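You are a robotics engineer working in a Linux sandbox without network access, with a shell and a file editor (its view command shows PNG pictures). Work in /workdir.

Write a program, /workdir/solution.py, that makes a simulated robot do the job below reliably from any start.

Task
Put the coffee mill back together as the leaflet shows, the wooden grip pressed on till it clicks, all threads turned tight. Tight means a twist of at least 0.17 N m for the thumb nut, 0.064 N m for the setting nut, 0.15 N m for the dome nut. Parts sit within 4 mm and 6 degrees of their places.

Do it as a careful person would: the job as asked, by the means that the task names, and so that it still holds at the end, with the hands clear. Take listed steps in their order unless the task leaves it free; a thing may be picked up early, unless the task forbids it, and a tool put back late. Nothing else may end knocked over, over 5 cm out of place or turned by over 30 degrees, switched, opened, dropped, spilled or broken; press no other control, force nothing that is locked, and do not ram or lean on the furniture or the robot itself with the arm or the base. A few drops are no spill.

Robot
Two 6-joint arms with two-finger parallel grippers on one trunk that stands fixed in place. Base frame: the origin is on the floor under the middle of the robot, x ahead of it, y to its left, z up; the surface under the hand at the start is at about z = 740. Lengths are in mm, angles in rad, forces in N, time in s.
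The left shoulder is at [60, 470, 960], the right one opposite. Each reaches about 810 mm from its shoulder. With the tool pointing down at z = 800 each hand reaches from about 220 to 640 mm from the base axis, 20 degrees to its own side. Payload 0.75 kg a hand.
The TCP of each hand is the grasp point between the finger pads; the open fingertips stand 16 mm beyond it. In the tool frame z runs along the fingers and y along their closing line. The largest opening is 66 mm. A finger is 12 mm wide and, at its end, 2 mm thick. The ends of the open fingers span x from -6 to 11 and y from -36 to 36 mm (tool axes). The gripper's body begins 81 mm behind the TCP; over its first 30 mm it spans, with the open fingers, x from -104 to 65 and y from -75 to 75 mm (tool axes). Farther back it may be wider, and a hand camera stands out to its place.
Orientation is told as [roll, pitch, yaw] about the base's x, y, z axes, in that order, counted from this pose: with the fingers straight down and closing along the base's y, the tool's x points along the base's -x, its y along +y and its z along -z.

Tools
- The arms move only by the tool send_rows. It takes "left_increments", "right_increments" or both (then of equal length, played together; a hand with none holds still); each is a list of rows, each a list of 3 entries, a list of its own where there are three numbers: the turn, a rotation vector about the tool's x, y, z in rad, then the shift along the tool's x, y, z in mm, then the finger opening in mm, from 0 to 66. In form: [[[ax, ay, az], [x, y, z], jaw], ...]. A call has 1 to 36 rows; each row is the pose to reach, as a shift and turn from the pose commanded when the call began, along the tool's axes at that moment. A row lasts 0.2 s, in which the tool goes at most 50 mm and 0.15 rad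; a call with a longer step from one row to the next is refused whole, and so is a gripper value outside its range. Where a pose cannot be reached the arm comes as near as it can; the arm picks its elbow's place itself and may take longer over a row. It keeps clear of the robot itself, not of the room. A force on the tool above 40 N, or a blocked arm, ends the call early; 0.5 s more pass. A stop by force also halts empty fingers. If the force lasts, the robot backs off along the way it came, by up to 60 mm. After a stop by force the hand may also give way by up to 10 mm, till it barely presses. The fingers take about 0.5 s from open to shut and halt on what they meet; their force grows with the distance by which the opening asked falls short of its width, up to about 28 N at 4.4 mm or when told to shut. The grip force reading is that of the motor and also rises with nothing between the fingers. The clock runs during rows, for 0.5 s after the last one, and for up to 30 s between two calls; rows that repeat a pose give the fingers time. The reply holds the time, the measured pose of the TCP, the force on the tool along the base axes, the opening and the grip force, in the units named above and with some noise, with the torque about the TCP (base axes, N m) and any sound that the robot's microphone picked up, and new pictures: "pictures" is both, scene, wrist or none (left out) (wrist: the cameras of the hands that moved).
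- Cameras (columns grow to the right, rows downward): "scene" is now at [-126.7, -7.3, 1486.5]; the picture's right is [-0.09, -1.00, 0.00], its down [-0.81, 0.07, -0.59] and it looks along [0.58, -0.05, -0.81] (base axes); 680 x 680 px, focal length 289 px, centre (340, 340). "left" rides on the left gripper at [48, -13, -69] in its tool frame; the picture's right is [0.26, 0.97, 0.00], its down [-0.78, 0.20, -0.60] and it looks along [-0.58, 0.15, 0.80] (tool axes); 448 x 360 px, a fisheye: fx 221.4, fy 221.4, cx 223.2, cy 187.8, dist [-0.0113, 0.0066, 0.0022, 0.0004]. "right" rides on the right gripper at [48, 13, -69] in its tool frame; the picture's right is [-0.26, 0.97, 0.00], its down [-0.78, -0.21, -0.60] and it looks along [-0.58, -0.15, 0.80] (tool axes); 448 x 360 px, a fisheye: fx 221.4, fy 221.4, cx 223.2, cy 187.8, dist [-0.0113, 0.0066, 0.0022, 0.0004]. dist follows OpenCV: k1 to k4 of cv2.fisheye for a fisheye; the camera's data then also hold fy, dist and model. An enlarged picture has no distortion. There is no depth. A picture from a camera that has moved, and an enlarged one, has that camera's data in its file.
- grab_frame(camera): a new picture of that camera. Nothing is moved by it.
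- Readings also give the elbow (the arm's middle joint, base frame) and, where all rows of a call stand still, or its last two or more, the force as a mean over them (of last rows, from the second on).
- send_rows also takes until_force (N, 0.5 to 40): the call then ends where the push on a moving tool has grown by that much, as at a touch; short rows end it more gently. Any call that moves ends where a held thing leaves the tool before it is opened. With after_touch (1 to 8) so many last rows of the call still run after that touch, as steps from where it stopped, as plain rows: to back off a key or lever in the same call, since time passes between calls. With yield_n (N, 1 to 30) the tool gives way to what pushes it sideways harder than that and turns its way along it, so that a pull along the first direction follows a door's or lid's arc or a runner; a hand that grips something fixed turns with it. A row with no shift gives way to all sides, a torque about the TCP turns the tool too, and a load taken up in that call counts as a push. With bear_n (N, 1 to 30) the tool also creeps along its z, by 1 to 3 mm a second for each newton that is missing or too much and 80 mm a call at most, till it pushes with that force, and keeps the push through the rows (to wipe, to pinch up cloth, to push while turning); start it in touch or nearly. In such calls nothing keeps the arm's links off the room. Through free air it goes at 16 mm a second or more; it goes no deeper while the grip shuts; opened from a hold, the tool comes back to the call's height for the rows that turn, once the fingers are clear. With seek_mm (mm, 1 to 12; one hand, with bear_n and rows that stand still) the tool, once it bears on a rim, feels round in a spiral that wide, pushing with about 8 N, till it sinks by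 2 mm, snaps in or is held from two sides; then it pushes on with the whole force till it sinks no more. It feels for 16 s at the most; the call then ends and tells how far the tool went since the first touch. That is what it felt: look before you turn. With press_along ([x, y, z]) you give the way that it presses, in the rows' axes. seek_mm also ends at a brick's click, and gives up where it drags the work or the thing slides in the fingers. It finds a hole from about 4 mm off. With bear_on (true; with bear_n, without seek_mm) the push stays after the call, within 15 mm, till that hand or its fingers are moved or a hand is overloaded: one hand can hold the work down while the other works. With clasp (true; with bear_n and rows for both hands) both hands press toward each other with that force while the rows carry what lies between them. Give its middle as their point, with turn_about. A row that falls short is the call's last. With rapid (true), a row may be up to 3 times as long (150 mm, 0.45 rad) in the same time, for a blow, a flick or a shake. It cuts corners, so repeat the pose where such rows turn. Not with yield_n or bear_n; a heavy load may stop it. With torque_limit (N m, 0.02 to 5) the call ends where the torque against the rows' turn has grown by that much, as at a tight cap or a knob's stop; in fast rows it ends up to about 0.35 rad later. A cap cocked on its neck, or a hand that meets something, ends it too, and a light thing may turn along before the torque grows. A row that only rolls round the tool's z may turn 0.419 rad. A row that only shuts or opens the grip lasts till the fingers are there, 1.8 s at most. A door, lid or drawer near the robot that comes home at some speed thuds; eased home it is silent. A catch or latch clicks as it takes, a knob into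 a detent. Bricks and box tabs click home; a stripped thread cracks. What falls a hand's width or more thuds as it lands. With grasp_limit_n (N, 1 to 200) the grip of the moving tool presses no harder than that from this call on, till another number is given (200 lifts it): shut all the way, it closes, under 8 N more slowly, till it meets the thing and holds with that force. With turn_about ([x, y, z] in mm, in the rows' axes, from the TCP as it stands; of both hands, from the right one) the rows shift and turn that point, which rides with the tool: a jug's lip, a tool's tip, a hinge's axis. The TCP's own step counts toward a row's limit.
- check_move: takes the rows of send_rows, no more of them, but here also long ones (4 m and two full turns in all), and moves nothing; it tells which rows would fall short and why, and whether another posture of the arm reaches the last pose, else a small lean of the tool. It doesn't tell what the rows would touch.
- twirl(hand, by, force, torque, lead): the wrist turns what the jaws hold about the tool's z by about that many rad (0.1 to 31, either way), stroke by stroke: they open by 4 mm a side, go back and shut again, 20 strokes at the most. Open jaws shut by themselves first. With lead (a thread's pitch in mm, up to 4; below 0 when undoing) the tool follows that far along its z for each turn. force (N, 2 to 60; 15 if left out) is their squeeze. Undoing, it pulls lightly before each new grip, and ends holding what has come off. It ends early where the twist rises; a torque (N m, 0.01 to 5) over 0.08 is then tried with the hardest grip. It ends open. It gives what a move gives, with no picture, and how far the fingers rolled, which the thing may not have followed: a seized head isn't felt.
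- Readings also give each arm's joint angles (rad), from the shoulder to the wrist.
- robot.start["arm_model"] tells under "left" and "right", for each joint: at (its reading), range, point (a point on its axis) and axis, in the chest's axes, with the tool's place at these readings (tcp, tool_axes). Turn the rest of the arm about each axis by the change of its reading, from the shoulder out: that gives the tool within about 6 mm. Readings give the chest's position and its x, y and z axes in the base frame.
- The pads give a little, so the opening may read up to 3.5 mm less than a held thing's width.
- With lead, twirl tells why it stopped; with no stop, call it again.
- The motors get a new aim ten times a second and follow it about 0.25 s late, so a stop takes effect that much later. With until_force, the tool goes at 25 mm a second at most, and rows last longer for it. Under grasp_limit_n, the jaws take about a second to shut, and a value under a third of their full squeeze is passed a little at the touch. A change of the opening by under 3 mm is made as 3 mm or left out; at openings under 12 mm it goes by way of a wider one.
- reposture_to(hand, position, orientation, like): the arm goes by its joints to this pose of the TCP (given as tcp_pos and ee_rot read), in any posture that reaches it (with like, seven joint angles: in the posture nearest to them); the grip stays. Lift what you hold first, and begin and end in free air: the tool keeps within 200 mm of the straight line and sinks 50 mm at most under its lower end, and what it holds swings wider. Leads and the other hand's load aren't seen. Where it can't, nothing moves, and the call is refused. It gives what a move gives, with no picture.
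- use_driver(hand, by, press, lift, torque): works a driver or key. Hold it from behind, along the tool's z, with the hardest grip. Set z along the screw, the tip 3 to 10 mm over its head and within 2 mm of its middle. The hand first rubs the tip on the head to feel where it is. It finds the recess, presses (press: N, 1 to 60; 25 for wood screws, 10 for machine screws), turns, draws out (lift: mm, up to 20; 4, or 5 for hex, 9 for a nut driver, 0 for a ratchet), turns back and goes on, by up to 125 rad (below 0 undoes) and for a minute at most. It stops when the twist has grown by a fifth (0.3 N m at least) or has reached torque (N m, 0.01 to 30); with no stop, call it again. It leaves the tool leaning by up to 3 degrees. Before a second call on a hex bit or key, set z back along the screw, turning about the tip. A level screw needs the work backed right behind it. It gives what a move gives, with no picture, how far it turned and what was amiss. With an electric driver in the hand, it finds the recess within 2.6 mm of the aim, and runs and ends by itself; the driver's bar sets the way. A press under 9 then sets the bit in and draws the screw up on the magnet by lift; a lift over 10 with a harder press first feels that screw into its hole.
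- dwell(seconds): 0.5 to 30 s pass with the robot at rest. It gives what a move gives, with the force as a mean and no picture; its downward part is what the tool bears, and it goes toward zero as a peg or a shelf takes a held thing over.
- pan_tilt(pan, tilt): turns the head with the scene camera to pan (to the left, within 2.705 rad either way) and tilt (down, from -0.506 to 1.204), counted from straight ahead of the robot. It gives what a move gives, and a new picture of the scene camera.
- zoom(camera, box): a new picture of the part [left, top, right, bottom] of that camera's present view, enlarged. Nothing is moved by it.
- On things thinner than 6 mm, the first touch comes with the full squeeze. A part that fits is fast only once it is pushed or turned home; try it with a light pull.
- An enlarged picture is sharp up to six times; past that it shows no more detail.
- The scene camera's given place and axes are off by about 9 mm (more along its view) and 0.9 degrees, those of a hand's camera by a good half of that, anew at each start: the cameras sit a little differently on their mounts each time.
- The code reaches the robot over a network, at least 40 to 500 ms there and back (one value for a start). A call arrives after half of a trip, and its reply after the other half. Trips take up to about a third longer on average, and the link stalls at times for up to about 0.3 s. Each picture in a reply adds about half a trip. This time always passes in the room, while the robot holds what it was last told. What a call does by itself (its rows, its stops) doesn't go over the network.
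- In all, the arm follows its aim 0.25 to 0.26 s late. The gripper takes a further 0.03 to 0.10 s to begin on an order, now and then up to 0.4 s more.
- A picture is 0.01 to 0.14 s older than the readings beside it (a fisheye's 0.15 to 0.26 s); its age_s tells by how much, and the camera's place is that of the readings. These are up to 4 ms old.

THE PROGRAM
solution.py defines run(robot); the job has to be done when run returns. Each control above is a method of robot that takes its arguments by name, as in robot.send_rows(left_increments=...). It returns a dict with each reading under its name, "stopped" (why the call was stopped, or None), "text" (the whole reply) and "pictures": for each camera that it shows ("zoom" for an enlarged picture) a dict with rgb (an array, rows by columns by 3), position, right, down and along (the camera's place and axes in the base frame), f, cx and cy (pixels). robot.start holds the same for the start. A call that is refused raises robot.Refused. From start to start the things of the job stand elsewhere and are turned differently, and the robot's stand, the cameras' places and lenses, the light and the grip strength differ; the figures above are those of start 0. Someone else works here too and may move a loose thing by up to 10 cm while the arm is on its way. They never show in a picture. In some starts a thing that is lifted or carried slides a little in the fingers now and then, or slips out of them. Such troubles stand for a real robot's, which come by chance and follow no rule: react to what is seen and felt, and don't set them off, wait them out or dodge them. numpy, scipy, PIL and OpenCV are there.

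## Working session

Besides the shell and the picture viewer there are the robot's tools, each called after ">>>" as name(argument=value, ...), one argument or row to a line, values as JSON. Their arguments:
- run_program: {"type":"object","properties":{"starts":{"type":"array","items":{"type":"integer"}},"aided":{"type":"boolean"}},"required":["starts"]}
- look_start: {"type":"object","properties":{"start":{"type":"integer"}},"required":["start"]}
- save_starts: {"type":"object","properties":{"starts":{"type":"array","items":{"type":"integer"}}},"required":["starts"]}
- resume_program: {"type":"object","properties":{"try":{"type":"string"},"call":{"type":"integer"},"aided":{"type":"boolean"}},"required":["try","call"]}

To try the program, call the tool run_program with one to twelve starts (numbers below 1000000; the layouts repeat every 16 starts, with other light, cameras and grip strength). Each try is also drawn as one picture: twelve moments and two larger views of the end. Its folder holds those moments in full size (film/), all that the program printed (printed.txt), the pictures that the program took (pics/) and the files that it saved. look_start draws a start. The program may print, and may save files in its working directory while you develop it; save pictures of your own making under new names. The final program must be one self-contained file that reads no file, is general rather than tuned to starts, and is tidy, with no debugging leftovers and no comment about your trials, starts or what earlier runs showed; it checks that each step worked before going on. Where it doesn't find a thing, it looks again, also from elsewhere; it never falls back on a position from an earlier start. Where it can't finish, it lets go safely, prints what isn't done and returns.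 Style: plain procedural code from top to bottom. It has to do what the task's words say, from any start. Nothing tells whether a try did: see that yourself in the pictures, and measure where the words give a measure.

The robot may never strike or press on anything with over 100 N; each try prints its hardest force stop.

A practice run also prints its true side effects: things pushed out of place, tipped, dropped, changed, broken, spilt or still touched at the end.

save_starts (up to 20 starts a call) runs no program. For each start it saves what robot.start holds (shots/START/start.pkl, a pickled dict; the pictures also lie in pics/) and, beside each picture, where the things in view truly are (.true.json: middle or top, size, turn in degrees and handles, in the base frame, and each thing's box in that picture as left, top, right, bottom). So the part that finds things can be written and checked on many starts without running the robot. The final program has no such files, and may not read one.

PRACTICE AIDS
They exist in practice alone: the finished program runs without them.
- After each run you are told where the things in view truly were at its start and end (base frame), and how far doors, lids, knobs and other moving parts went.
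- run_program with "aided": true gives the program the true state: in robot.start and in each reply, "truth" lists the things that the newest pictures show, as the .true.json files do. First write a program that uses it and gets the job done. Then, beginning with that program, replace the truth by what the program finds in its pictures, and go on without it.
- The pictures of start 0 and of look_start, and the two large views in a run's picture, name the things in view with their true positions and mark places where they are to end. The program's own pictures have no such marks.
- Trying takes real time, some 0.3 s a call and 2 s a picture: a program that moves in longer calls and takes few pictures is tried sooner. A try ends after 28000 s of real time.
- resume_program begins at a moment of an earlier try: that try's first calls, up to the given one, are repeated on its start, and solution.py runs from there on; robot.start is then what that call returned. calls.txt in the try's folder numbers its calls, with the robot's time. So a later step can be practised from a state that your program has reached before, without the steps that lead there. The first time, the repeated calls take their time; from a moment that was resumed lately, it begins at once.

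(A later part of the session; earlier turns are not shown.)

```bash
cd /workdir && cat src/5_plan.py src/6_look.py
```

```text
# ---------------------------------------------------------------- grips and ways

FINGER_BULK = [(16, -6, 11, 0, 2), (-27, -19, 24, 0, 23), (-50, -28, 32, 5, 31), (-80, -28, 32, 6, 33)]
FINGER_PLANES = [np.unique(ConvexHull(corners).equations.round(4), axis=0) for corners in finger_slices(FINGER_BULK)]
BODY_BULK = [np.vstack([grid((-21, 21), (-75, 75), (-104, -80)), grid((-33, 33), (-25, 25), (-104, -80))]),
             grid((30, 65), (-29, 29), (-92, -65)), grid((-116, -20), (-24, 24), (-148, -96)),
             grid((-32, 32), (-32, 32), (-230, -100))]
BODY_PLANES = [np.unique(ConvexHull(corners).equations.round(4), axis=0) for corners in BODY_BULK]
# The robot's own base plate, and a wall behind the parts that keeps the hands off the leaflet.
BOUNDS = np.vstack([grid((120, 150, 180), span(400, 8), (810, 830)),
                    [(730 + .15 * up, y, TABLE + up) for y in range(-560, -50, 12) for up in range(0, 360, 12)]])


def all_round(count, first=0):
    return first + np.arange(count) * 360 / count


def grips_of(kind):
    """The ways to hold a part: the tool's pose in the part's frame, the width held and how much worse the grip is."""
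    if kind == 'hopper':  # by its sloping wall
        wall = frame([0, -37.5, 24], turn([np.radians(27), 0, 0]))
        return [(flat(yaw=around) @ wall @ aim([0, 0, 0], yaw, tilt) @ frame([-2, 0, -8]), 3, abs(tilt))
                for around in all_round(24) for yaw in (0, 180) for tilt in (0, -20, 20)]
    spots = {  # x, y, height of the fingertips, directions of the tool, width
        'case': [(-52.9, y, z, (90, -90), 8) for y in (-12, 0, 12) for z in (66, 71)]
        + [(x, -49.7, z, (0,), 14.3) for x in (-12, 0) for z in (66, 71)],
        'board': [(x, 0, 1.5, (90, -90), 41.6) for x in (-41.2, 41.2)]
        + [(0, y, 1.5, (0, 180), 41.6) for y in (-41.2, 41.2)],
        'tray': [(-26, 0, 14, (0, 180), 56.8)],
        'ring': [(0, 0, 17, all_round(24), 52)],
        'spindle': [(0, 0, 82, all_round(24), 8)],
        'bridge': [(0, 0, -3, (90, -90), 18)],
        'thumb': [(0, 0, 2.5, all_round(12, 15), 24.1)],
        'spacer': [(0, 0, 2.5, all_round(24), 16)],
        'setting': [(0, 0, 2, all_round(10), 32.3)],
        'crank': [(0, -30, -3, (90, -90), 10.8)],
        'collar': [(0, 0, 2, all_round(24), 18)],
        'dome': [(0, 0, 2, all_round(8, 22.5), 23.3)],
        'grip': [(0, 0, 17, all_round(24), 28)]}[kind]
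    grips = []
    for x, y, low, yaws, width in spots:
        for tilt in (0, 12, 24, 35, 43, 50, 56, -12, -24, -35, -43, -50):
            height = low + 5 * np.cos(np.radians(tilt)) + 8.5 * abs(np.sin(np.radians(tilt)))
            grips += [(aim([x, y, height], yaw, tilt) @ frame([-3 * np.sign(tilt), 0, -11]), width,
                       max(tilt, -1.3 * tilt) + min(abs(x), abs(y))) for yaw in yaws]
    return grips


GRIPS = {kind: grips_of(kind) for kind in TINTS}


def obstacles(*apart_from):
    return np.vstack([BOUNDS] + [dots_of(name) for name in THINGS if name not in apart_from])


def gaps(pose, opening, dots):
    """How far the dots stay from the gripper's body and from its fingers."""
    dots = apply(inv(pose), dots)
    dots = dots[(np.abs(dots - [-25, 0, -105]) < [115, 100, 145]).all(1)]
    beside = np.c_[dots[:, 0], np.abs(dots[:, 1]) - opening / 2, dots[:, 2]]
    return [min((planes[:, :3] @ near.T + planes[:, 3:]).max(0).min(initial=25) for planes in bulk)
            for near, bulk in ((dots, BODY_PLANES), (beside, FINGER_PLANES))]


def strain(hand, pose, rise=0):
    """How awkward a pose is for the arm; infinite where it can't reach it, or rise from it."""
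    angles = np.array([angles_for(hand, pose), angles_for(hand, raised(pose, rise))])
    if (angles < LOWEST).any() or (angles > HIGHEST).any():
        return np.inf
    return 60 * max(0, .75 - angles[0, 2]) + 10 * abs(angles[0, 3]) + 3 * abs(angles[0, 5])


def grip_costs(name, pose, hand, taking):
    """For each of a part's grips, how awkward it is with the part at this pose."""
    dots, own = obstacles(name), dots_of(name, pose)
    dots = dots[norm(dots[:, :2] - pose[:2, 3], axis=1) < 230]
    costs = []
    for grip, width, _ in GRIPS[kind_of(name)]:
        cost, opening = strain(hand, pose @ grip, 70), min(66, width + (14 if taking else 8))
        if cost < np.inf:
            body, fingers = gaps(pose @ grip, opening, dots)
            own_body, own_fingers = gaps(pose @ grip, min(66, width + 14), own)
            room = min(body, fingers + 2, 2 * own_body, apply(pose @ grip, np.vstack(BODY_BULK))[:, 2].min() - TABLE)
            cost = cost + 200 / room if room > 1.5 and own_fingers > .8 else np.inf
        costs.append(cost)
    return np.array(costs)


def plan_carry(name, start, goal, tilts=(-90, 90), hands=tuple(ARMS)):
    """The best way to take a part from start to goal: its cost, the hand, the grip, the width and the end pose."""
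    kind = kind_of(name)
    grips = np.array([grip for grip, _, _ in GRIPS[kind]])
    leans = -np.degrees(np.arcsin((goal @ grips)[:, 2, 0]))
    worse = np.where((leans > tilts[0] - 3) & (leans < tilts[1] + 3), [grip[2] for grip in GRIPS[kind]], np.inf)
    same = cKDTree(grips.reshape(len(grips), -1))
    plans = []
    for hand in hands:
        taking = grip_costs(name, start, hand, True) + worse
        if taking.min() < np.inf:
            leaving = grip_costs(name, goal, hand, False)
            for yaw in all_round({**SYMMETRY, **FLATS}.get(kind, 24)):
                costs = taking + leaving[same.query((flat(yaw=yaw) @ grips).reshape(len(grips), -1))[1]]
                plans.append((costs.min(), hand, *GRIPS[kind][costs.argmin()][:2], goal @ flat(yaw=yaw)))
    return min((plan for plan in plans if plan[0] < np.inf), key=lambda plan: plan[0], default=None)


def lifted(hand, angles, height):
    """The joint angles with the tool brought up to a height, and drawn in where the arm is too short for that."""
    pose = true_pose(hand, angles)
    if pose[2, 3] > height - 5:
        return angles
    for inward in range(0, 120, 10):
        angles = angles_for(hand, frame([*unit(SHOULDERS[hand][:2] - pose[:2, 3]) * inward, height - pose[2, 3]]) @ pose)
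        if angles[2] > .55:
            break
    return np.clip(angles, LOWEST - .2, HIGHEST + [0, 0, 0, .2, 0, .2])


def room_along(hand, corners, dots):
    """The least room that the hand and its load have on a way, apart from near its ends."""
    arm = ARMS[hand]
    poses = [true_pose(hand, angles) for a, b in zip(corners, corners[1:])
             for angles in np.linspace(a, b, 2 + int(np.abs(b - a) @ [22, 22, 14, 7, 7, 3]))]
    tree, room = cKDTree(dots), 25
    for pose in poses:
        here = min(gaps(pose, arm['width'] if arm['held'] else arm['jaw'], dots))
        if arm['held']:
            load = dots_of(arm['held'], pose @ inv(arm['grip']))
            load = load[::len(load) // 400 + 1]
            here = min(here, tree.query(load, distance_upper_bound=25)[0].min(), load[:, 2].min() - TABLE)
        from_end = min(norm(change_to(pose, end) * [1, 1, 1, 60, 60, 60]) for end in (poses[0], poses[-1]))
        room = min(room, here + max(0, 20 - from_end / 4))
    return room


def travel(hand, pose, speed=36):
    """Goes to a pose by the lowest way that clears everything."""
    arm = ARMS[hand]
    if arm['held'] != 'case':
        arm['bias'] = np.zeros(6)
    start, end, dots, ways = arm['goal'], angles_for(hand, pose), obstacles(arm['held'])[::3], []
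    for height in np.arange(min(pose[2, 3], tool(hand)[2, 3], 1000), 1070, 30):
        corners = [start, lifted(hand, start, height), lifted(hand, end, height), end]
        ways.append((room_along(hand, corners, dots), corners))
        if ways[-1][0] > 19:
            break
    corners = max(ways, key=lambda way: way[0])[1]
    follow(hand, [angles for a, b in zip(corners, corners[1:]) if a is not b
                  for angles in path_between(hand, a, b, speed, False)])


def park(*hands):
    for hand in hands:
        pose = aim([340, 390 * np.sign(SHOULDERS[hand][1]), 1020], 0)
        if norm(tool(hand)[:3, 3] - pose[:3, 3]) > 30:
            travel(hand, pose)


def other(hand):
    return 'left' if hand == 'right' else 'right'


# ---------------------------------------------------------------- looking

SCENE = {}  # the scene camera: its given pose, its rig and its whole view
BUILT = ['case']  # the parts that are on the mill
SEATS = {'case': flat(), 'board': flat(z=85), 'tray': flat(-12.5, 0, 8.5), 'ring': flat(z=73), 'spindle': flat(z=70),
         'hopper': flat(z=93), 'bridge': flat(z=125), 'thumb': flat(0, -50, 131), 'thumb 2': flat(0, 50, 131),
         'spacer': flat(z=131), 'setting': flat(z=143.7), 'crank': flat(z=153.7, yaw=-45), 'collar': flat(z=167.6),
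         'dome': flat(z=175.5), 'grip': flat(-56.7, -56.7, 159)}


def scene_view(left, top, right, bottom):
    picture = call('zoom', camera='scene', box=[float(left), float(top), float(right), float(bottom)])['pictures']['zoom']
    return view_of(picture, SCENE['rig'], inv(SCENE['given']) @ camera_of(picture))


def table_views(down=0):
    """Three enlarged pictures that cover the work area, with the hands out of the way."""
    park(*ARMS)
    f, (cx, cy) = SCENE['view']['f'], SCENE['view']['centre']
    return [scene_view(cx + f * (side - .26), cy + f * (down - .26), cx + f * (side + .26), cy + f * (down + .26))
            for side in (-.36, 0, .36)]


def hand_view(hand, place=None, radius=0):
    """A picture of the hand's camera: whole, or enlarged round a ball at a place."""
    arm = ARMS[hand]
    if place is None:
        picture = call('grab_frame', camera=hand)['pictures'][hand]
    else:
        lens = arm['lens']
        middle = apply(inv(tool(hand) @ arm['mount'] @ lens['mount']), place)
        half = np.clip(lens['f'] * np.arctan(radius / norm(middle)), 55, 130)
        at = np.clip(pixel(lens, middle), half + 1, lens['size'] - half - 1)
        picture = call('zoom', camera=hand, box=np.r_[at - half, at + half].tolist())['pictures']['zoom']
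    screens = [(FINGERS[side], flat(y=side * reading(hand, 'width') / 2)) for side in FINGERS]
    if arm['held']:
        screens.append((SHAPES[kind_of(arm['held'])], inv(arm['grip'])))
    return view_of(picture, piece(tool(hand)), arm['mount'] @ inv(read_pose(hand)) @ camera_of(picture), screens)


def loose_spread(name, wide):
    """How far a part on the table may be off. Those that lie on rests may also have left them."""
    kind = kind_of(name)
    return wide, wide, 1 if kind in ('board', 'bridge', 'crank') else .1, 0, 0, 6 * (kind in SYMMETRY or kind in FLATS)


def find_all():
    """Finds every part from the scene camera and gives the pictures."""
    picture = call('pan_tilt', pan=-.06, tilt=.87)['pictures']['scene']
    SCENE.update(given=camera_of(picture), rig=piece(camera_of(picture)))
    SCENE['view'] = view_of(picture, SCENE['rig'], np.eye(4))
    views = table_views()
    for good, reach in ((.5, 48), (.5, 180), (.4, 180)):
        for name in [*TINTS, 'thumb 2']:
            for height in (10, 0) if name in ('board', 'bridge', 'crank') else (0,):
                if name not in THINGS:
                    score, pose = search(views, name, standing(name, TABLE + height, reach=reach))
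                    if score > good:
                        THINGS[name] = pose
        if len(THINGS) > 3:
            adjust(views, (4, 3, 2))
        if len(THINGS) == len(SEATS):
            THINGS['rest'] = THINGS['board'] @ flat(z=-10)
            THINGS['rest 2'] = THINGS['bridge'] @ flat(-27, 0, -10)
            return views
        views = table_views(.08 if good == .5 and reach == 48 else -.04)
    raise Mishap('not found: ' + ', '.join(name for name in SEATS if name not in THINGS))


def adjust(views, reaches):
    """Fits all parts and all cameras' rigs together."""
    pieces = {name: part(name, loose_spread(name, 30)) for name in THINGS if kind_of(name) != 'rest'}
    rig = SCENE['rig']
    rig.update(piece(SCENE['given'], spread=(7, 7, 7, .6, .6, .6)), pose=rig['pose'])
    fit(views, list(pieces.values()), reaches)
    rig.update(piece(rig['pose']))
    for rest, name in (('rest', 'board'), ('rest 2', 'bridge')):
        if rest in THINGS:
            THINGS[rest] = pieces[name]['pose'] @ inv(THINGS[name]) @ THINGS[rest]
    THINGS.update({name: thing['pose'] for name, thing in pieces.items()})


def find_mount(hand):
    """Finds how the hand's camera sits, from where it sees the fingertips."""
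    arm = ARMS[hand]
    arm['lens'] = hand_view(hand)
    rig = piece(arm['lens']['mount'], spread=(5, 5, 5, .5, .5, .5))
    views, pieces = [], []
    for opening in (14, 40, 66):
        half = set_jaw(hand, opening) / 2
        call('dwell', seconds=.5)
        view = hand_view(hand, apply(tool(hand), [0, 0, -6]), 42)
        pieces.append(piece(np.eye(4), [(FINGERTIPS[side], flat(y=side * half)) for side in FINGERTIPS],
                            (.02, .02, .02, 0, 0, 0)))
        views.append(dict(view, rig=rig, mount=inv(rig['pose']) @ view['mount'], screens=(), shows=pieces[-1:]))
    shifts = grid(span(16, 1), span(16, 1), span(22, 1.4))
    scores = sum(agreement(view, *outline(view, [tips], 8)[0], shifts @ eye(view)[:3, :3])
                 for view, tips in zip(views, pieces))
    rig['pose'] = frame(-shifts[scores.argmax()]) @ rig['pose']
    fit(views, pieces, (6, 4, 3, 2))
    if rig['score'] < .4:
        raise Mishap(f'the {hand} camera does not show the fingers where they should be')
    arm['mount'] = rig['pose'] @ inv(rig['guess'])


def solve_errors(hand, views):
    """Sets the arm's errors so that its joint readings give the poses that its camera saw."""
    usual = np.r_[np.radians([1, 1, 1.3, 2.5, 1.7, 2.5]), 8, 8, 2]

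    def misses(scaled):
        return np.concatenate([scaled] + [change_to(view['rig']['pose'], true_pose(hand, view['joints'], scaled * usual))
                                          * [1.4, 1.4, 1.4, 300, 300, 300] for view in views])

    ARMS[hand]['errors'] = least_squares(misses, ARMS[hand]['errors'] / usual, loss='soft_l1', f_scale=2).x * usual


def place_view(hand, view):
    """Finds where the hand was from the parts that its picture shows, and tells whether that worked."""
    view['rig'] = piece(true_pose(hand, view['joints']), spread=(15, 15, 15, 4, 4, 4))
    pieces = [part(name, (.7, .7, 0, 0, 0, .3)) for name in SEATS]
    swivel(view, pieces)
    fit([view], pieces, (8, 6, 4, 3, 2))
    return view['rig']['score'] > .62 and view['rig']['seen'] > 120


def calibrate(scene_views):
    """Looks at the parts from several poses of each hand, to find how far its joint readings are off."""
    shots = {}
    for hand in ARMS:
        side, views, good = np.sign(SHOULDERS[hand][1]), [], []
        for x, y, z, yaw, tilt in ((470, 140, 1000, 20, 0), (600, 190, 960, -20, 24), (570, 40, 960, 50, 30),
                                   (440, 270, 930, -10, 0), (400, 60, 930, -50, 0), (300, 10, 950, 10, -8)):
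            travel(hand, aim([x, side * y, z], -side * yaw, tilt))
            if not views:
                find_mount(hand)
            views.append(dict(hand_view(hand), joints=joints(hand)))
            if place_view(hand, views[-1]):
                good.append(views[-1])
                solve_errors(hand, good)
        good += [view for view in views if view['rig']['score'] <= .62 and place_view(hand, view)]
        if len(good) < 3:
            raise Mishap(f'the {hand} camera does not show the parts where they should be')
        shots[hand] = good
        park(hand)
    for view in shots['left'] + shots['right']:
        view['rig']['spread'] *= 5
    adjust(scene_views + shots['left'] + shots['right'], (3, 2, 2))
    for hand in ARMS:
        solve_errors(hand, shots[hand])
    drift = np.mean([arm['errors'][6:] for arm in ARMS.values()], 0) * [1, 1, 0]
    for arm in ARMS.values():
        arm['errors'][6:] -= drift
    THINGS.update({name: frame(-drift) @ pose for name, pose in THINGS.items()})
    SCENE['rig'].update(piece(frame(-drift) @ SCENE['rig']['pose']))
```

```bash
cd /workdir && cat dev/lib.py dev/t2.py dev/tile.py dev/sh.py mkx.sh; cat src/old/x_arm.py
```

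```text
import glob,pickle,time,sys
for _f in sorted(glob.glob('/workdir/src/[0-8]_*.py')): exec(compile(open(_f).read(),_f,'exec'))
np.set_printoptions(precision=2,suppress=True,linewidth=200)
NAMES={'mill case':'case','grounds tray':'tray','top board':'board','burr ring':'ring','burr spindle':'spindle','red hopper':'hopper','iron bridge':'bridge','white spacer':'spacer','mill crank':'crank','brass collar':'collar','thumb nut':'thumb','setting nut':'setting','dome nut':'dome','wooden grip':'grip'}
def from_truth(truth):
    B={}
    for t in truth:
        if t['name'] not in NAMES: continue
        k=NAMES[t['name']]; T=flat(*t['centre'][:2],t['foot_top_z'][0],t['yaw']+90)
        if k=='crank': T=T@flat(0,39,0)
        B[k+' 2' if k in B else k]=T
    return B
def drawn(view,pieces,scale=1,gamma=.7):
    im=cv2.resize((255*(view['rgb'][:,:,::-1]/255.)**gamma).astype('uint8'),None,fx=scale,fy=scale,interpolation=cv2.INTER_CUBIC)
    for i,(P,_) in enumerate(outline(view,pieces,4)):
        for u in (pixel(view,P)+.5)*scale-.5: im[int(round(u[1])),int(round(u[0]))]=[(0,255,0),(255,255,0),(255,0,255),(0,255,255)][i%4]
    return im
from lib import *
R={}
for s in [0,1,2,3,4,6,10,13]:
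    S_,L=pickle.load(open(f'../runs/007_start{s}/data.pkl','rb')); B=from_truth(S_[0]['truth']); THINGS.clear()
    rig=piece(camera_of(S_[0]['pic'])); t=time.time()
    V=[view_of(x['pic'],rig,inv(rig['pose'])@camera_of(x['pic'])) for x in S_ if x['tag']=='tile']
    for n in [*TINTS,'thumb 2','thumb 3','collar 2','dome 2','spindle 2','grip 2','setting 2','spacer 2']:
        sc,T=search(V,n,standing(n,TABLE+10*(n in('board','bridge','crank')),reach=48))
        if n in B:
            THINGS[n]=T; e=min(norm(T[:2,3]-B[k][:2,3]) for k in B if kind_of(k)==kind_of(n)); print(n[:4],f'{sc:.2f}/{e:.0f}',end=' ')
        else: print(f'[{sc:.2f}]',end='')
    print(round(time.time()-t,1))
import cv2,numpy as np,sys
def tile(ims,cols,w,h=None,out='/tmp/a.png',labels=None):
    h=h or w
    T=[]
    for i,a in enumerate(ims):
        s=min(w/a.shape[1],h/a.shape[0])
        a=cv2.resize(a,None,fx=s,fy=s,interpolation=cv2.INTER_AREA if s<1 else cv2.INTER_CUBIC)[:h,:w]
        c=np.zeros((h,w,3),np.uint8); c[:a.shape[0],:a.shape[1]]=a
        if labels: cv2.putText(c,str(labels[i]),(3,14),0,0.45,(0,255,255),1,cv2.LINE_AA)
        T.append(c)
    while len(T)%cols: T.append(T[0]*0)
    cv2.imwrite(out,np.vstack([np.hstack(T[i:i+cols]) for i in range(0,len(T),cols)]))
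if __name__=='__main__':
    import os
    cols=int(sys.argv[1]); wh=[int(v) for v in sys.argv[2].split('x')]
    tile([cv2.imread(f) for f in sys.argv[3:]],cols,*wh,labels=[os.path.basename(f)[:-4] for f in sys.argv[3:]])
import pickle,sys,glob,numpy as np
from tile import tile
run=sorted(glob.glob('/workdir/runs/*'))[-1] if len(sys.argv)<2 or sys.argv[1]=='-' else glob.glob('/workdir/runs/'+sys.argv[1]+'*')[0]
S=pickle.load(open(run+'/data.pkl','rb'))[0]
if len(sys.argv)>2: S=eval('S['+sys.argv[2]+']') if ':' in sys.argv[2] else [S[int(i)] for i in sys.argv[2].split(',')]
tile([(255*(x['pic']['rgb'][:,:,::-1]/255.)**.7).astype('uint8') for x in S],min(len(S),3 if len(S)<7 else 4),448 if len(S)<7 else 380,labels=[f"{i} {x['tag']}" for i,x in enumerate(S)])
#!/bin/bash
cd /workdir; (cat dev/vis0.py; sed 's/^from vis0 import \*//; /^if os.path.exists/,+1d' dev/models.py; cat src/old/x_arm.py src/old/x_plan.py; cat) > solution.py; python3 -m py_compile solution.py
import pickle
np.set_printoptions(precision=1,suppress=True,linewidth=200)
DOWN=np.diag([-1.,1,-1])
SHOULDER={'left':np.array([60.,470,960]),'right':np.array([60.,-470,960])}
UPPER,FORE,HAND=305.85,300.0,199.7
S={};LOG=[];SHOTS=[];LAG=[]
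ARM={h:dict(cmd=None,way=np.zeros(6),bias=np.zeros(6),jaw=66.,off=np.zeros(6)) for h in SHOULDER}
BAND=np.array([5,13,6,3,3,6])*1e-3; SAG=np.array([0,2.45,2.2,40,15,40])*1e-3
def Rx(a): return turn([a,0,0])
def Ry(a): return turn([0,a,0])
def Rz(a): return turn([0,0,a])
def rotvec(R): return Ro.from_matrix(R[:3,:3]).as_rotvec()
def chain(h,q):
    R0=Rz(q[0]);A=R0@Ry(q[1]); B=A@Ry(q[2]); C=B@Rz(q[3]); D=C@Ry(q[4]); E=D@Rz(q[5])
    s=SHOULDER[h]; e=s+UPPER*A[:,2]; w=e+FORE*B[:,2]
    return np.array([s,s,e,w,w,w]),np.array([[0,0,1],R0[:,1],A[:,1],B[:,2],C[:,1],D[:,2]]),frame(w+HAND*E[:,2],E)
def fk(h,q): return chain(h,q)[2]
def grav(h,q):
    P,Z,T=chain(h,q)
    ms=[(0.8,(P[1]+P[2])/2,2),(0.9,(P[2]+P[3])/2,3),(0.9,apply(T,[-12,0,-115]),6)]
    return np.array([sum(Z[j]@np.cross(c-P[j],[0,0,-9.81e-3*m]) for m,c,n in ms if j<n) for j in range(6)])
def ik(h,T,lim=1):
    w=T[:3,3]-HAND*T[:3,2]-SHOULDER[h]; d=np.linalg.norm(w)
    c=(d*d-UPPER**2-FORE**2)/(2*UPPER*FORE)
    if c>lim: return None
    e=np.arccos(c)
    q=[np.arctan2(w[1],w[0]),np.arccos(w[2]/d)-np.arctan2(FORE*np.sin(e),UPPER+FORE*c),e]
    M=(Rz(q[0])@Ry(q[1]+e)).T@T[:3,:3]
    s=1 if M[0,2]>0 else -1
    return np.array(q+[np.arctan2(s*M[1,2],s*M[0,2]),s*np.arccos(M[2,2]),np.arctan2(s*M[2,1],-s*M[2,0])])
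def aim(p,yaw,tilt=0,roll=0): return frame(p,Rz(np.radians(yaw))@Ry(-np.radians(tilt))@Rx(np.radians(roll))@DOWN)
def up(T,z): return frame([0,0,z])@T
def call(name,**k):
    r=getattr(S['robot'],name)(**k)
    if 'left_tcp_pos' in r: S['r']=r
    LOG.append((name,k,{a:b for a,b in r.items() if a!='pictures'}))
    return r
def joints(h): return ik(h,frame(S['r'][h+'_tcp_pos'],Ro.from_euler('xyz',S['r'][h+'_ee_rot']).as_matrix()@DOWN))
def tool(h): return fk(h,joints(h)+ARM[h]['off'])
def lag(h,q):
    g=grav(h,q)
    return (ARM[h]['way']*[4,3+1.25*abs(g[1]),8,2.6,2.1,5]-g*[0,2.45,2.75,10,6,0])/1000+ARM[h]['bias']
def rebase(h):
    a=ARM[h]; a['goal']=joints(h); a['bias']+=a['cmd']-a['goal']-lag(h,a['goal'])
def sync(h):
    a=ARM[h]; a['bias']*=0; a['way']*=0; a['goal']=joints(h); q=a['cmd']=a['goal']+lag(h,a['goal']); T=fk(h,q)
    call('reposture_to',hand=h,position=list(T[:3,3]),orientation=list(Ro.from_matrix(T[:3,:3]@DOWN).as_euler('xyz')),like=S['r'][h+'_joint angles'])
def adopt(h):
    a=ARM[h]; a['cmd']=a['goal']=joints(h); a['way']*=0
def play(h,Q,jaw=None,keen=.002,relax=True,**k):
    a=ARM[h]; a['jaw']=a['jaw'] if jaw is None else jaw; Q=list(Q)+[Q[-1]]*2*relax
    for i in range(0,len(Q),36):
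        C=inv(fk(h,a['cmd'])); rows=[]
        for j,q in enumerate(Q[i:i+36],i+1):
            a['way']=np.clip(a['way']+(q-a['goal'])/keen,-1,1)*(j<len(Q) or not relax); a['goal']=q; a['cmd']=q+lag(h,q)
            D=C@fk(h,a['cmd']); rows.append([list(rotvec(D)),list(D[:3,3]),float(a['jaw'])])
        r=call('send_rows',**{h+'_increments':rows},**k)
        if 'out of reach' in r['text']: print('REACH',[l for l in r['text'].split('\n') if 'reach' in l])
        if r['stopped']: print('STOP',r['stopped']); adopt(h); return r
    return r
def move(h,T,speed=30,straight=True,jaw=None,**k):
    a=ARM[h]; A=fk(h,a['goal']+a['off']); q0,q1=a['goal'],ik(h,T)-a['off']
    n=int(np.ceil(1.6*max(np.linalg.norm(T[:3,3]-A[:3,3])/speed,np.abs(q1-q0)[:3].sum()/.12,(np.abs(q1-q0)[3:].max()+abs(q1-q0)[0])/min(.13,speed/200),.1)))
    s=(1-np.cos(np.pi*np.arange(1,n+1)/n))/2
    Q=[ik(h,nudge(A,t*np.r_[T[:3,3]-A[:3,3],rotvec(T@inv(A))]))-a['off'] if straight else q0+t*(q1-q0) for t in s]
    return play(h,Q,jaw,**k)
def miss(h,T,at):
    X=tool(h); return np.r_[apply(T,at)-apply(X,at),rotvec(T@inv(X))[2]]
def shift(h,d,n=1,**k):
    a=ARM[h]; C=fk(h,a['cmd']); a['cmd']=ik(h,frame(d)@C)
    r=call('send_rows',**{h+'_increments':[[[0,0,0],list(np.array(d)@C[:3,:3]*(i+1)/n),float(a['jaw'])] for i in range(n)]},**k)
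    if r['stopped']: print('STOP',r['stopped']); adopt(h)
    a['goal']=joints(h)
def glide(h,T,depth,at=(0,0,10),step=1.2,give=4.5):
    R=Rz(joints(h)[0]); E=[]
    for j in range(80):
        e=-miss(h,T,at)[:3]@R; E.append(np.r_[e,S['r'][h+'_force'][2]]); u=(ARM[h]['cmd'][0]-joints(h)[0])*500
        late=max([e[2]-E[i][2]+step*(j-i) for i in range(max(0,j-int(give/step)-3),j+1)])
        if e[2]<-depth or (late>give and e[2]<4): break
        shift(h,R@[np.clip(-.3*e[0],-.2,.2)*step,-.6*e[1]-3*np.clip(e[1]/.6,-1,1)-u,-step])
    E=np.array(E)[-12:].T; print(' r',E[0],'\n t',E[1],'\n z',E[2],'\n F',E[3]); return e[2]<-depth
def trim(h,T,*a):
    d=miss(h,T,(0,0,10))
    if np.abs(d[:3]).max()>1.5: rebase(h); move(h,T,5); d=miss(h,T,(0,0,10))
    return -d[:3]
def jaws(h,w,**k): 
    r=play(h,[ARM[h]['goal']]*2,w,**k); return r[h+'_width']
def truth(*names):
    r=call('grab_frame',camera='scene'); S['truth']=r['truth']
    for t in r['truth']:
        if NAMES.get(t['name']) in names: print('  T',t['name'],t['centre'],'yaw',(t['yaw']+270)%360-180,'tilt',t.get('tilt'),t['foot_top_z'])
    B={}
    for b in from_truth(r['truth']): B[b['kind']+('2' if b['kind'] in B else '')]=b['T']
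    return B
def shot(cam,tag='',box=None):
    r=call('grab_frame',camera=cam) if box is None else call('zoom',camera=cam,box=box)
    p=r['pictures'][cam if box is None else 'zoom']
    SHOTS.append(dict(cam=cam,tag=tag,pic=p,box=box,read={a:b for a,b in S['r'].items() if a!='pictures'},truth=r.get('truth')))
    return p
def see(tag,P,s=45):
    if 'sv' not in S: S['sv']=view(call('grab_frame',camera='scene')['pictures']['scene'])
    u=project(S['sv'],P); shot('scene',tag,[u[0]-s,u[1]-s,u[0]+s,u[1]+s])
def save(): pickle.dump((SHOTS,LOG,LAG),open('data.pkl','wb'))
def st(h,tag=''):
    a=ARM[h]; r=S['r']; print(tag,tool(h)[:3,3],'err',fk(h,joints(h))[:3,3]-fk(h,a['goal'])[:3,3],'F',r[h+'_force'],'w',r[h+'_width'])
def begin(robot):
    S['robot']=robot; S['r']=robot.start
    if 'left_tcp_pos' not in S['r']: call('dwell',seconds=.5)
    for h,o in {'left': [0.0016, 0.005, -0.0105, -0.0032, 0.0154, 0.0436], 'right': [-0.0189, -0.0094, 0.0078, 0.0562, -0.0066, 0.0252]}.items():
        ARM[h]['off']=np.array(o); sync(h); ARM[h]['jaw']=66 if S['r'][h+'_grip_force']<5 else 0
def park(h): move(h,aim([300,330 if h=='left' else -330,1000],0),straight=False)
def run(robot):
    begin(robot)
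    try: main()
    finally: save()
```

```bash
cd /workdir && tail -60 solution.py; ls runs | tail -20; ls runs/042_start9 runs/042_start9/pics; ls pics start0/pics
```

```text
def hover(h,kind,G,E,z):
    over(h,up(E@G,z+30),z=max(990,(E@G)[2,3]+z+30),speed=20); X=near(kind,E[:3,3]); shot(h,'hovz',[130,70,320,260])
    d=(tool(h)@inv(G))[:3,3]-X[:3,3]; d[2]=0; print('held off',d); rebase(h)
    return frame(d)@E@G
def goal_of(name):
    kind=name.strip('2'); B=truth(); C=B['case']; goal=C@SEAT[name]
    if kind in('spacer','setting','crank','collar','dome','bridge'): goal[:2,3]=B['spindle'][:2,3]
    if kind in('spindle','hopper'): goal[:2,3]=B['ring'][:2,3]
    if kind=='ring': goal[:2,3]=B['board'][:2,3]
    return goal
def peck(h,T,kind,depth=3):
    for o in[(0,0),(.8,0),(-.8,0),(0,.8),(0,-.8),(.8,.8),(-.8,-.8),(-.8,.8),(.8,-.8)]:
        X=frame([*o,0])@T; move(h,up(X,9),4,relax=False)
        if glide(h,X,depth): return X
        move(h,up(X,18),5); truth(kind,'spindle')
    raise SystemExit
def put(name,entry,stop=False,goal=None,depth=None,**k):
    kind=name.strip('2'); goal=goal_of(name) if goal is None else goal
    h,G,w,E=bring(name,goal,70,**k); T=up(hover(h,kind,G,E,entry),entry); print('call',len(LOG))
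    if stop: return h,T
    T=peck(h,T,kind); glide(h,T,entry-1 if depth is None else depth,step=2.5,give=6); truth(kind)
    release(h,w,70); truth(kind,'case'); shot(h,name); print('call',len(LOG)); return h,T
def away(h): over(h,aim([300,330 if h=='left' else -330,1000],0))
def tw(h,n,**k):
    for i in range(n):
        r=call('twirl',hand=h,**k); extra(); st(h,'tw'); print(r[h+'_moment'],r[h+'_joint angles'])
        if r['stopped']: break
def roll(h,by,dz=0,rate=.4,**k):
    a=ARM[h]; n=int(abs(by)/rate)+1; rows=[[[0,0,by*i/n],[0,0,dz*i/n],float(a['jaw'])] for i in range(1,n+1)]; q6=a['cmd'][5]+by
    a['cmd']=ik(h,fk(h,a['cmd'])@frame([0,0,dz],Rz(by))); r=call('send_rows',**{h+'_increments':rows},**k)
    if r['stopped']: print('STOP',r['stopped']); adopt(h)
    a['goal']=joints(h); print('roll q6',joints(h)[5].round(2),tool(h)[:3,3],'F',r[h+'_force'],'Mz',r[h+'_moment'][2],'w',r[h+'_width'],r[h+'_grip_force'],'t',r['t']); return r
def jaw(h,w,**k): ARM[h]['jaw']=w; shift(h,[0,0,0],**k)
def yaws(*k):
    B=truth(); print('   ',[(n,list(B[n][:3,3].round().astype(int).tolist()),int(np.degrees(np.arctan2(B[n][1,0],B[n][0,0])))) for n in k if n in B]); return B
def centre(h,P):
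    T=tool(h); T[:3,3]=P; T[:3,:3]=turn(np.cross(T[:3,2],[0,0,-1]))@T[:3,:3]; sync(h); move(h,T); trim(h,T)
def like(h,q):
    q=q*([-1,1,1,-1,1,-1] if h=='left' else 1)-[0,.196,-.196,0,0,0]; return list(np.insert(q,2,0))
def swing(h,T):
    a=ARM[h]; a['bias']*=0; a['way']*=0; a['goal']=ik(h,T)-a['off']; q=a['cmd']=a['goal']+lag(h,a['goal']); T=fk(h,q)
    call('reposture_to',hand=h,position=list(T[:3,3]),orientation=list(Ro.from_matrix(T[:3,:3]@DOWN).as_euler('xyz')),like=like(h,q)); st(h,'swing'); print(S['r'][h+'_joint angles'],q)
def news():
    L=[l for l in S['r']['text'].split('\n') if not l.startswith(('left','right','chest','head','t:','stops so'))]
    if L: print('   NEWS',L)
def rel(*k):
    B=truth(); return [int(np.degrees(np.arctan2(B[n][1,0],B[n][0,0]))) for n in k if n in B]
def wind(h,by,rate=.1):
    a=ARM[h]; n=int(abs(by)/rate)+1; rows=[[[0,0,by*i/n],[0,0,0],float(a['jaw'])] for i in range(1,n+1)]
    a['cmd']=ik(h,fk(h,a['cmd'])@frame(R=Rz(by))); r=call('send_rows',**{h+'_increments':rows}); news(); a['goal']=joints(h); return r[h+'_moment'][2],r[h+'_width']
def main():
    h='left'; g='right'; B=yaws('crank','setting','spindle'); P=apply(B['crank'],[0,-80,4]); away(g)
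    T=aim(P,85,65)@frame([-4,0,-4]); jaws(g,40); swing(g,up(T@frame([0,0,-80]),40)); move(g,T@frame([0,0,-40])); rebase(g); move(g,T,8); print(trim(g,T),jaws(g,0)); move(g,up(T,5),5)
    T=aim(B['setting'][:3,3]+[0,0,18],-105); over(h,up(T,50),jaw=46); rebase(h); move(h,T,8); print(trim(h,T),jaws(h,0)); truth('crank'); print('call',len(LOG))
    for d,n in((-.04,28),(.04,28),(0,0),(.04,28)):
        if not n: jaw(h,44); roll(h,-1.12); jaw(h,0)
        for i in range(n//2):
            a=[wind(h,d)[0],wind(h,d)[0]]; y=rel('setting','spindle','crank')
            print(round((a[0]+a[1])/2,2),(y[0]-y[1]+180)%360-180,y[1]-y[2],y[2],end=' | ')
        print()
023_start9
024_start9
025_start9
026_start9
027_start9
028_start9
029_start9
030_start9
031_start9
032_start9
033_start9
034_start9
035_start9
036_start9
037_start9
038_start9
039_start9
040_start9
041_start9
042_start9
runs/042_start9:
calls.txt
data.pkl
film
film.png
pics
printed.txt
solution.py

runs/042_start9/pics:
726_right.json
726_right.png
729_scene.json
729_scene.png
742_scene.json
742_scene.png
745_scene.json
745_scene.png
748_scene.json
748_scene.png
751_scene.json
751_scene.png
754_scene.json
754_scene.png
757_scene.json
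757_scene.png
760_scene.json
760_scene.png
763_scene.json
763_scene.png
766_scene.json
766_scene.png
769_scene.json
769_scene.png
772_scene.json
772_scene.png
775_scene.json
775_scene.png
778_scene.json
778_scene.png
781_scene.json
781_scene.png
784_scene.json
784_scene.png
787_scene.json
787_scene.png
790_scene.json
790_scene.png
793_scene.json
793_scene.png
796_scene.json
796_scene.png
799_scene.json
799_scene.png
802_scene.json
802_scene.png
805_scene.json
805_scene.png
808_scene.json
808_scene.png
811_scene.json
811_scene.png
814_scene.json
814_scene.png
817_scene.json
817_scene.png
820_scene.json
820_scene.png
823_scene.json
823_scene.png
826_scene.json
826_scene.png
832_scene.json
832_scene.png
835_scene.json
835_scene.png
838_scene.json
838_scene.png
841_scene.json
841_scene.png
844_scene.json
844_scene.png
847_scene.json
847_scene.png
850_scene.json
850_scene.png
853_scene.json
853_scene.png
856_scene.json
856_scene.png
859_scene.json
859_scene.png
862_scene.json
862_scene.png
865_scene.json
865_scene.png
868_scene.json
868_scene.png
871_scene.json
871_scene.png
pics:

start0/pics:
000_left.json
000_left.png
000_right.json
000_right.png
000_scene.json
000_scene.png
```

View /workdir/start0/pics/000_scene.png

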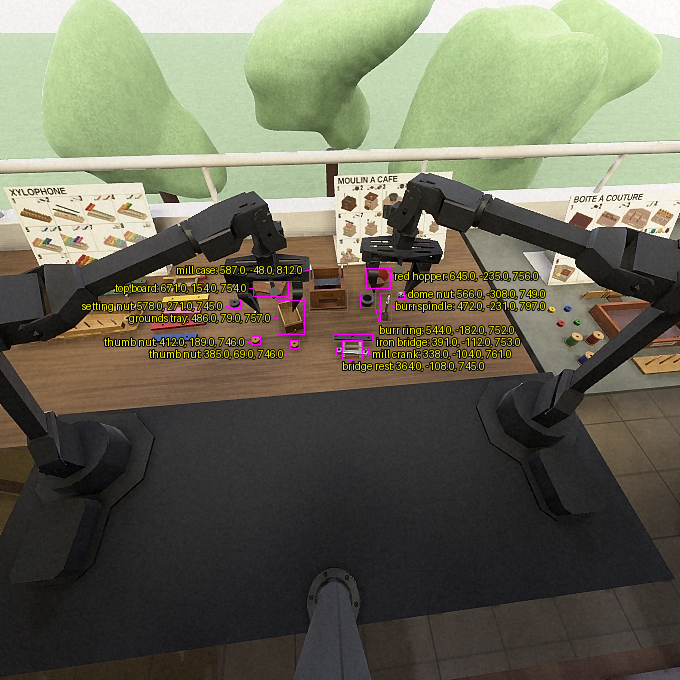

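```bash
cd /workdir && cat src/old/x_plan.py | head -90; for r in 013 014 015; do ls -d runs/${r}_*; done; tail -25 runs/014_start9/solution.py
```

```text
LOW=np.array([-3.0,-1.2,0.4,-1.5,0.35,-2.5]); HIGH=np.array([3.0,1.37,2.7,1.5,2.1,2.5])
def dots(m,spacing=4):
    out=[]
    for a,b,c in m['V'][m['F']]:
        n=int(max(np.linalg.norm([a-b,b-c,c-a],axis=1))/spacing*1.5)+1
        i,j=np.tril_indices(n+1); out.append(a+np.outer(i,b-a)/n+np.outer(j,c-b)/n)
    P=np.vstack([m['V']]+out)
    return P[np.unique(np.round(P/spacing),axis=0,return_index=True)[1]]
MESH={k:build(k) for k in D0}; DOTS={k:dots(m) for k,m in MESH.items()}
DOTS['board']=np.vstack([DOTS['board'][np.hypot(*DOTS['board'][:,:2].T)>20],dots(mesh(tube(21.5,20.9,8)))]); DOTS['board']=DOTS['board'][np.hypot(*DOTS['board'][:,:2].T)>20]
def planes(V): return np.unique(ConvexHull(V).equations.round(4),axis=0)
SECT=[(16,-6,11,0,2),(-27,-19,24,0,23),(-50,-28,32,5,31),(-80,-28,32,6,33)]
FINGER=[planes([(x,y,s[0]) for s in pair for x in s[1:3] for y in s[3:]]) for pair in zip(SECT,SECT[1:])]
BODY=[planes(v) for v in([(a*x,b*y,z) for a in(-1,1) for b in(-1,1) for x,y in((21,75),(33,25)) for z in(-80,-104)],box(30,65,-29,29,-92,-65)[0],box(-116,-20,-24,24,-148,-96)[0],box(-32,32,-32,32,-230,-100)[0])]
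def gap(P,pieces): return min((P@e[:,:3].T+e[:,3]).max(1).min(initial=99) for e in pieces)
FIXED=np.array([(x,y,z) for x in(180,150,120) for y in range(-400,401,8) for z in(810,830)]+[(730+(z-740)*.15,y,z) for y in range(-560,-50,12) for z in range(740,1100,12)],float)
def clearance(T,jaw,P,own=None):
    P=apply(inv(T),P); P=P[(np.abs(P-[-25,0,-105])<[115,100,145]).all(1)]
    F=np.c_[P[:,0],np.abs(P[:,1])-jaw/2,P[:,2]]
    c=min(gap(P,BODY),gap(F,FINGER)+2,25)
    if own is not None:
        P=apply(inv(T),own); F=np.c_[P[:,0],np.abs(P[:,1])-jaw/2,P[:,2]]
        c=min(c,gap(P,BODY)*2,25 if gap(F,FINGER)>.8 else -1)
    return c
def grips(kind):
    ring=lambda n,a=0:[a+360*i/n for i in range(n)]
    L={'case':[(-52.9,y,z,(90,-90),8) for y in(-12,0,12) for z in(66,71)]+[(x,-49.7,z,(0,),14.3) for x in(-12,0) for z in(66,71)],
     'board':[(s*41.2,0,1.5,(90,-90),41.6) for s in(-1,1)]+[(0,s*41.2,1.5,(0,180),41.6) for s in(-1,1)],
     'tray':[(x,0,14,(0,180),56.8) for x in(-22,)]+[(-22,s*26.5,16,(0,180),3.8) for s in(-1,1)],
     'ring':[(0,0,17,ring(24),52)],'spindle':[(0,0,82,ring(24),8)],'bridge':[(0,0,-3,(90,-90),18)],'thumb':[(0,0,2.5,ring(12,15),24.1)],'setting':[(0,0,2,ring(10),32.3)],
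     'dome':[(0,0,2,ring(8,22.5),23.3)],'spacer':[(0,0,2.5,ring(24),16)],'collar':[(0,0,2,ring(24),18)],'crank':[(0,-30,-3,(90,-90),10.8)],'grip':[(0,0,17,ring(24),28)]}
    if kind=='hopper': return [(flat(0,0,0,np.radians(a))@frame([0,-37.5,24],Rx(np.radians(27)))@aim([0,0,0],y,t)@frame([-2,0,-8]),3,abs(t)) for a in ring(24) for y in(0,180) for t in(0,-20,20)]
    out=[]
    for x,y,low,yaws,w in L[kind]:
        for t in(0,12,24,35,43,50,56,-12,-24,-35,-43,-50):
            r=np.radians(t)
            out+=[(aim([x,y,low+5*np.cos(r)+8.5*abs(np.sin(r))],a,t)@frame([-3*np.sign(t),0,-11]),w,abs(t)*(1 if t>0 else 1.3)+min(abs(x),abs(y))) for a in yaws]
    return out
SYM=dict(case=1,board=2,tray=1,bridge=2,crank=1)
def strain(h,T,rise):
    Q=[ik(h,up(T,z)) for z in(0,rise)]
    if any(q is None or (q<LOW).any() or (q>HIGH).any() for q in Q): return None
    return 60*max(0,.75-Q[0][2])+10*abs(Q[0][3])+3*abs(Q[0][5])
def plan(kind,T,goal,others,rise=70,hands=('left','right'),drop=0,upright=False):
    P=np.vstack([apply(t,DOTS[k]) for k,t in others]+[FIXED]); best=[]; memo={}
    def cost(h,X,G,w,rise,own):
        key=(h,tuple((X@G).round(1).ravel()))
        if key not in memo:
            s=strain(h,X@G,rise); c=-1 if s is None else clearance(X@G,min(66,w+(14 if own else 8)),P,apply(X,DOTS[kind]) if own else None)
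            memo[key]=np.inf if c<1.5 else s+200/c
        return memo[key]
    n=SYM.get(kind,24)
    for h in hands:
        for G,w,c in grips(kind):
            if upright and G[2,2]>-.99: continue
            c+=cost(h,T,G,w,100,True)
            if c==np.inf: continue
            for i in range(n):
                E=goal@flat(0,0,0,2*np.pi*i/n); best.append((c+cost(h,E@flat(0,0,drop),G,w,rise,False),h,G,w,E))
    b=min(best,key=lambda b:b[0],default=None)
    return b if b and b[0]<np.inf else None
def desc(T): return f"az{np.degrees(np.arctan2(T[1,1],T[0,1]))-90:.0f}/t{np.degrees(np.arccos(-T[2,2].clip(-1,1)))*(1 if T[2,0]<=1e-6 else -1):.0f}"
SEAT=dict(board=flat(0,0,85),tray=flat(-12.5,0,8.5),ring=flat(0,0,73),spindle=flat(0,0,70),hopper=flat(0,0,93),bridge=flat(0,0,125),thumb=flat(0,50,131),thumb2=flat(0,-50,131),spacer=flat(0,0,131),setting=flat(0,0,144),crank=flat(0,0,154,-np.pi/4),collar=flat(0,0,168),dome=flat(0,0,176),grip=flat(-56.6,-56.6,159))

def others(B,name): return [(n.strip('2'),t) for n,t in B.items() if n!=name]
def over(h,T,z=990,**k):
    ARM[h]['bias']*=0
    A=tool(h)
    if A[2,3]<z-30:
        for r in(0,15,30,50,70):
            X=frame(np.r_[unit(SHOULDER[h][:2]-A[:2,3])*r,z-A[2,3]])@A
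            if ik(h,X,.85) is not None: break
        move(h,X,straight=False)
    for r in(0,15,30,50,70):
        X=frame(np.r_[unit(SHOULDER[h][:2]-T[:2,3])*r,max(0,z-T[2,3])])@T
        if ik(h,X,.85) is not None: break
    move(h,X,straight=False,**k); move(h,T,straight=False,**k)
def pick(h,T,w):
    over(h,up(T,40),jaw=min(66,w+14)); move(h,up(T,5),8); rebase(h); move(h,T,6); print('at',trim(h,T),'w',jaws(h,0)); shot(h,'got')
    move(h,up(T,40),8)
def release(h,w,rise=60):
    a=ARM[h]; a['goal']=joints(h); a['bias']*=0; a['way']*=0; play(h,[a['goal']]*2); jaws(h,min(66,w+10)); rebase(h)
    T=tool(h); move(h,up(T,15),5); move(h,up(T,rise),15); sync(h)
def extra(): print('   ',[l for l in S['r']['text'].split('\n') if not l.startswith(('left_','right_','chest','head','left joints','right joints'))])
def seek(h,n=8,mm=5):
    C=fk(h,ARM[h]['cmd'])
    call('send_rows',**{h+'_increments':[[[0,0,0],[0,0,0],ARM[h]['jaw']]]*5},bear_n=n,seek_mm=mm,press_along=list(-C[2,:3])); extra(); adopt(h); ARM[h]['bias']*=0; st(h,'seek')
def bring(name,goal,rise,**k):
    kind=name.strip('2')
    for i in range(3):
runs/013_start9
runs/014_start9
runs/015_start9
def extra(): print('   ',[l for l in S['r']['text'].split('\n') if not l.startswith(('left_','right_','chest','head','left joints','right joints'))])
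def seek(h,n=8,mm=5):
    C=fk(h,ARM[h]['cmd'])
    call('send_rows',**{h+'_increments':[[[0,0,0],[0,0,0],ARM[h]['jaw']]]*5},bear_n=n,seek_mm=mm,press_along=list(-C[2,:3])); extra(); adopt(h); ARM[h]['bias']*=0; st(h,'seek')
def bring(name,goal,rise,**k):
    kind=name.strip('2'); B=truth(); c,h,G,w,E=plan(kind,B[name],goal,others(B,name),**k); print('==',name,h,round(c),desc(B[name]@G),desc(E@G))
    pick(h,B[name]@G,w); return h,G,w,E
def near(kind,P):
    truth(kind); return min([b['T'] for b in from_truth(S['truth']) if b['kind']==kind],key=lambda T:np.linalg.norm(T[:3,3]-P))
def hover(h,kind,G,E,z):
    over(h,up(E@G,z+25),z=max(990,(E@G)[2,3]+z+25),speed=20); X=near(kind,E[:3,3]); shot(h,'hov'); shot(h,'hovz',[150,90,300,240])
    d=(tool(h)@inv(G))[:3,3]-X[:3,3]; d[2]=0; print('held off',d)
    T=frame(d)@E@G; rebase(h); move(h,up(T,z+3),6); print('trim',trim(h,up(T,z+3),.4,8)); truth(kind); return T
def main():
    park('left'); park('right'); call('pan_tilt',pan=-0.06,tilt=0.87)
    h,G,w,E=bring('case',flat(262,0,740,np.pi/2),70); st(h); truth('case'); T=fk(h,ARM[h]['goal']+ARM[h]['off'])
    rebase(h); move(h,up(T,20),10); st(h); truth('case'); rebase(h); print(ARM[h]['bias']*1000)
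    move(h,up(frame([40,0,0])@E@G,70),15); st(h); rebase(h); move(h,up(E@G,50),10); rebase(h); move(h,up(E@G,20),10); rebase(h); print(ARM[h]['bias']*1000);truth('case')
    move(h,up(E@G,-12),5); st(h); truth('case'); release(h,w,90); truth('case'); over(h,aim([300,-330,1000],0))
    C=truth()['case']; print('call',len(LOG))
    h,G,w,E=bring('board',C@SEAT['board'],70); truth('board')
    T=hover(h,'board',G,E,60); print('call',len(LOG)); rebase(h)
    move(h,up(T,48),3); st(h,'down'); truth('board'); see('b',C[:3,3]+[0,0,100],60)
    if tool(h)[2,3]-T[2,3]>54: seek(h); truth('board','case')
    see('b',C[:3,3]+[0,0,100],60); see('rest',[643,123,740],30)
```

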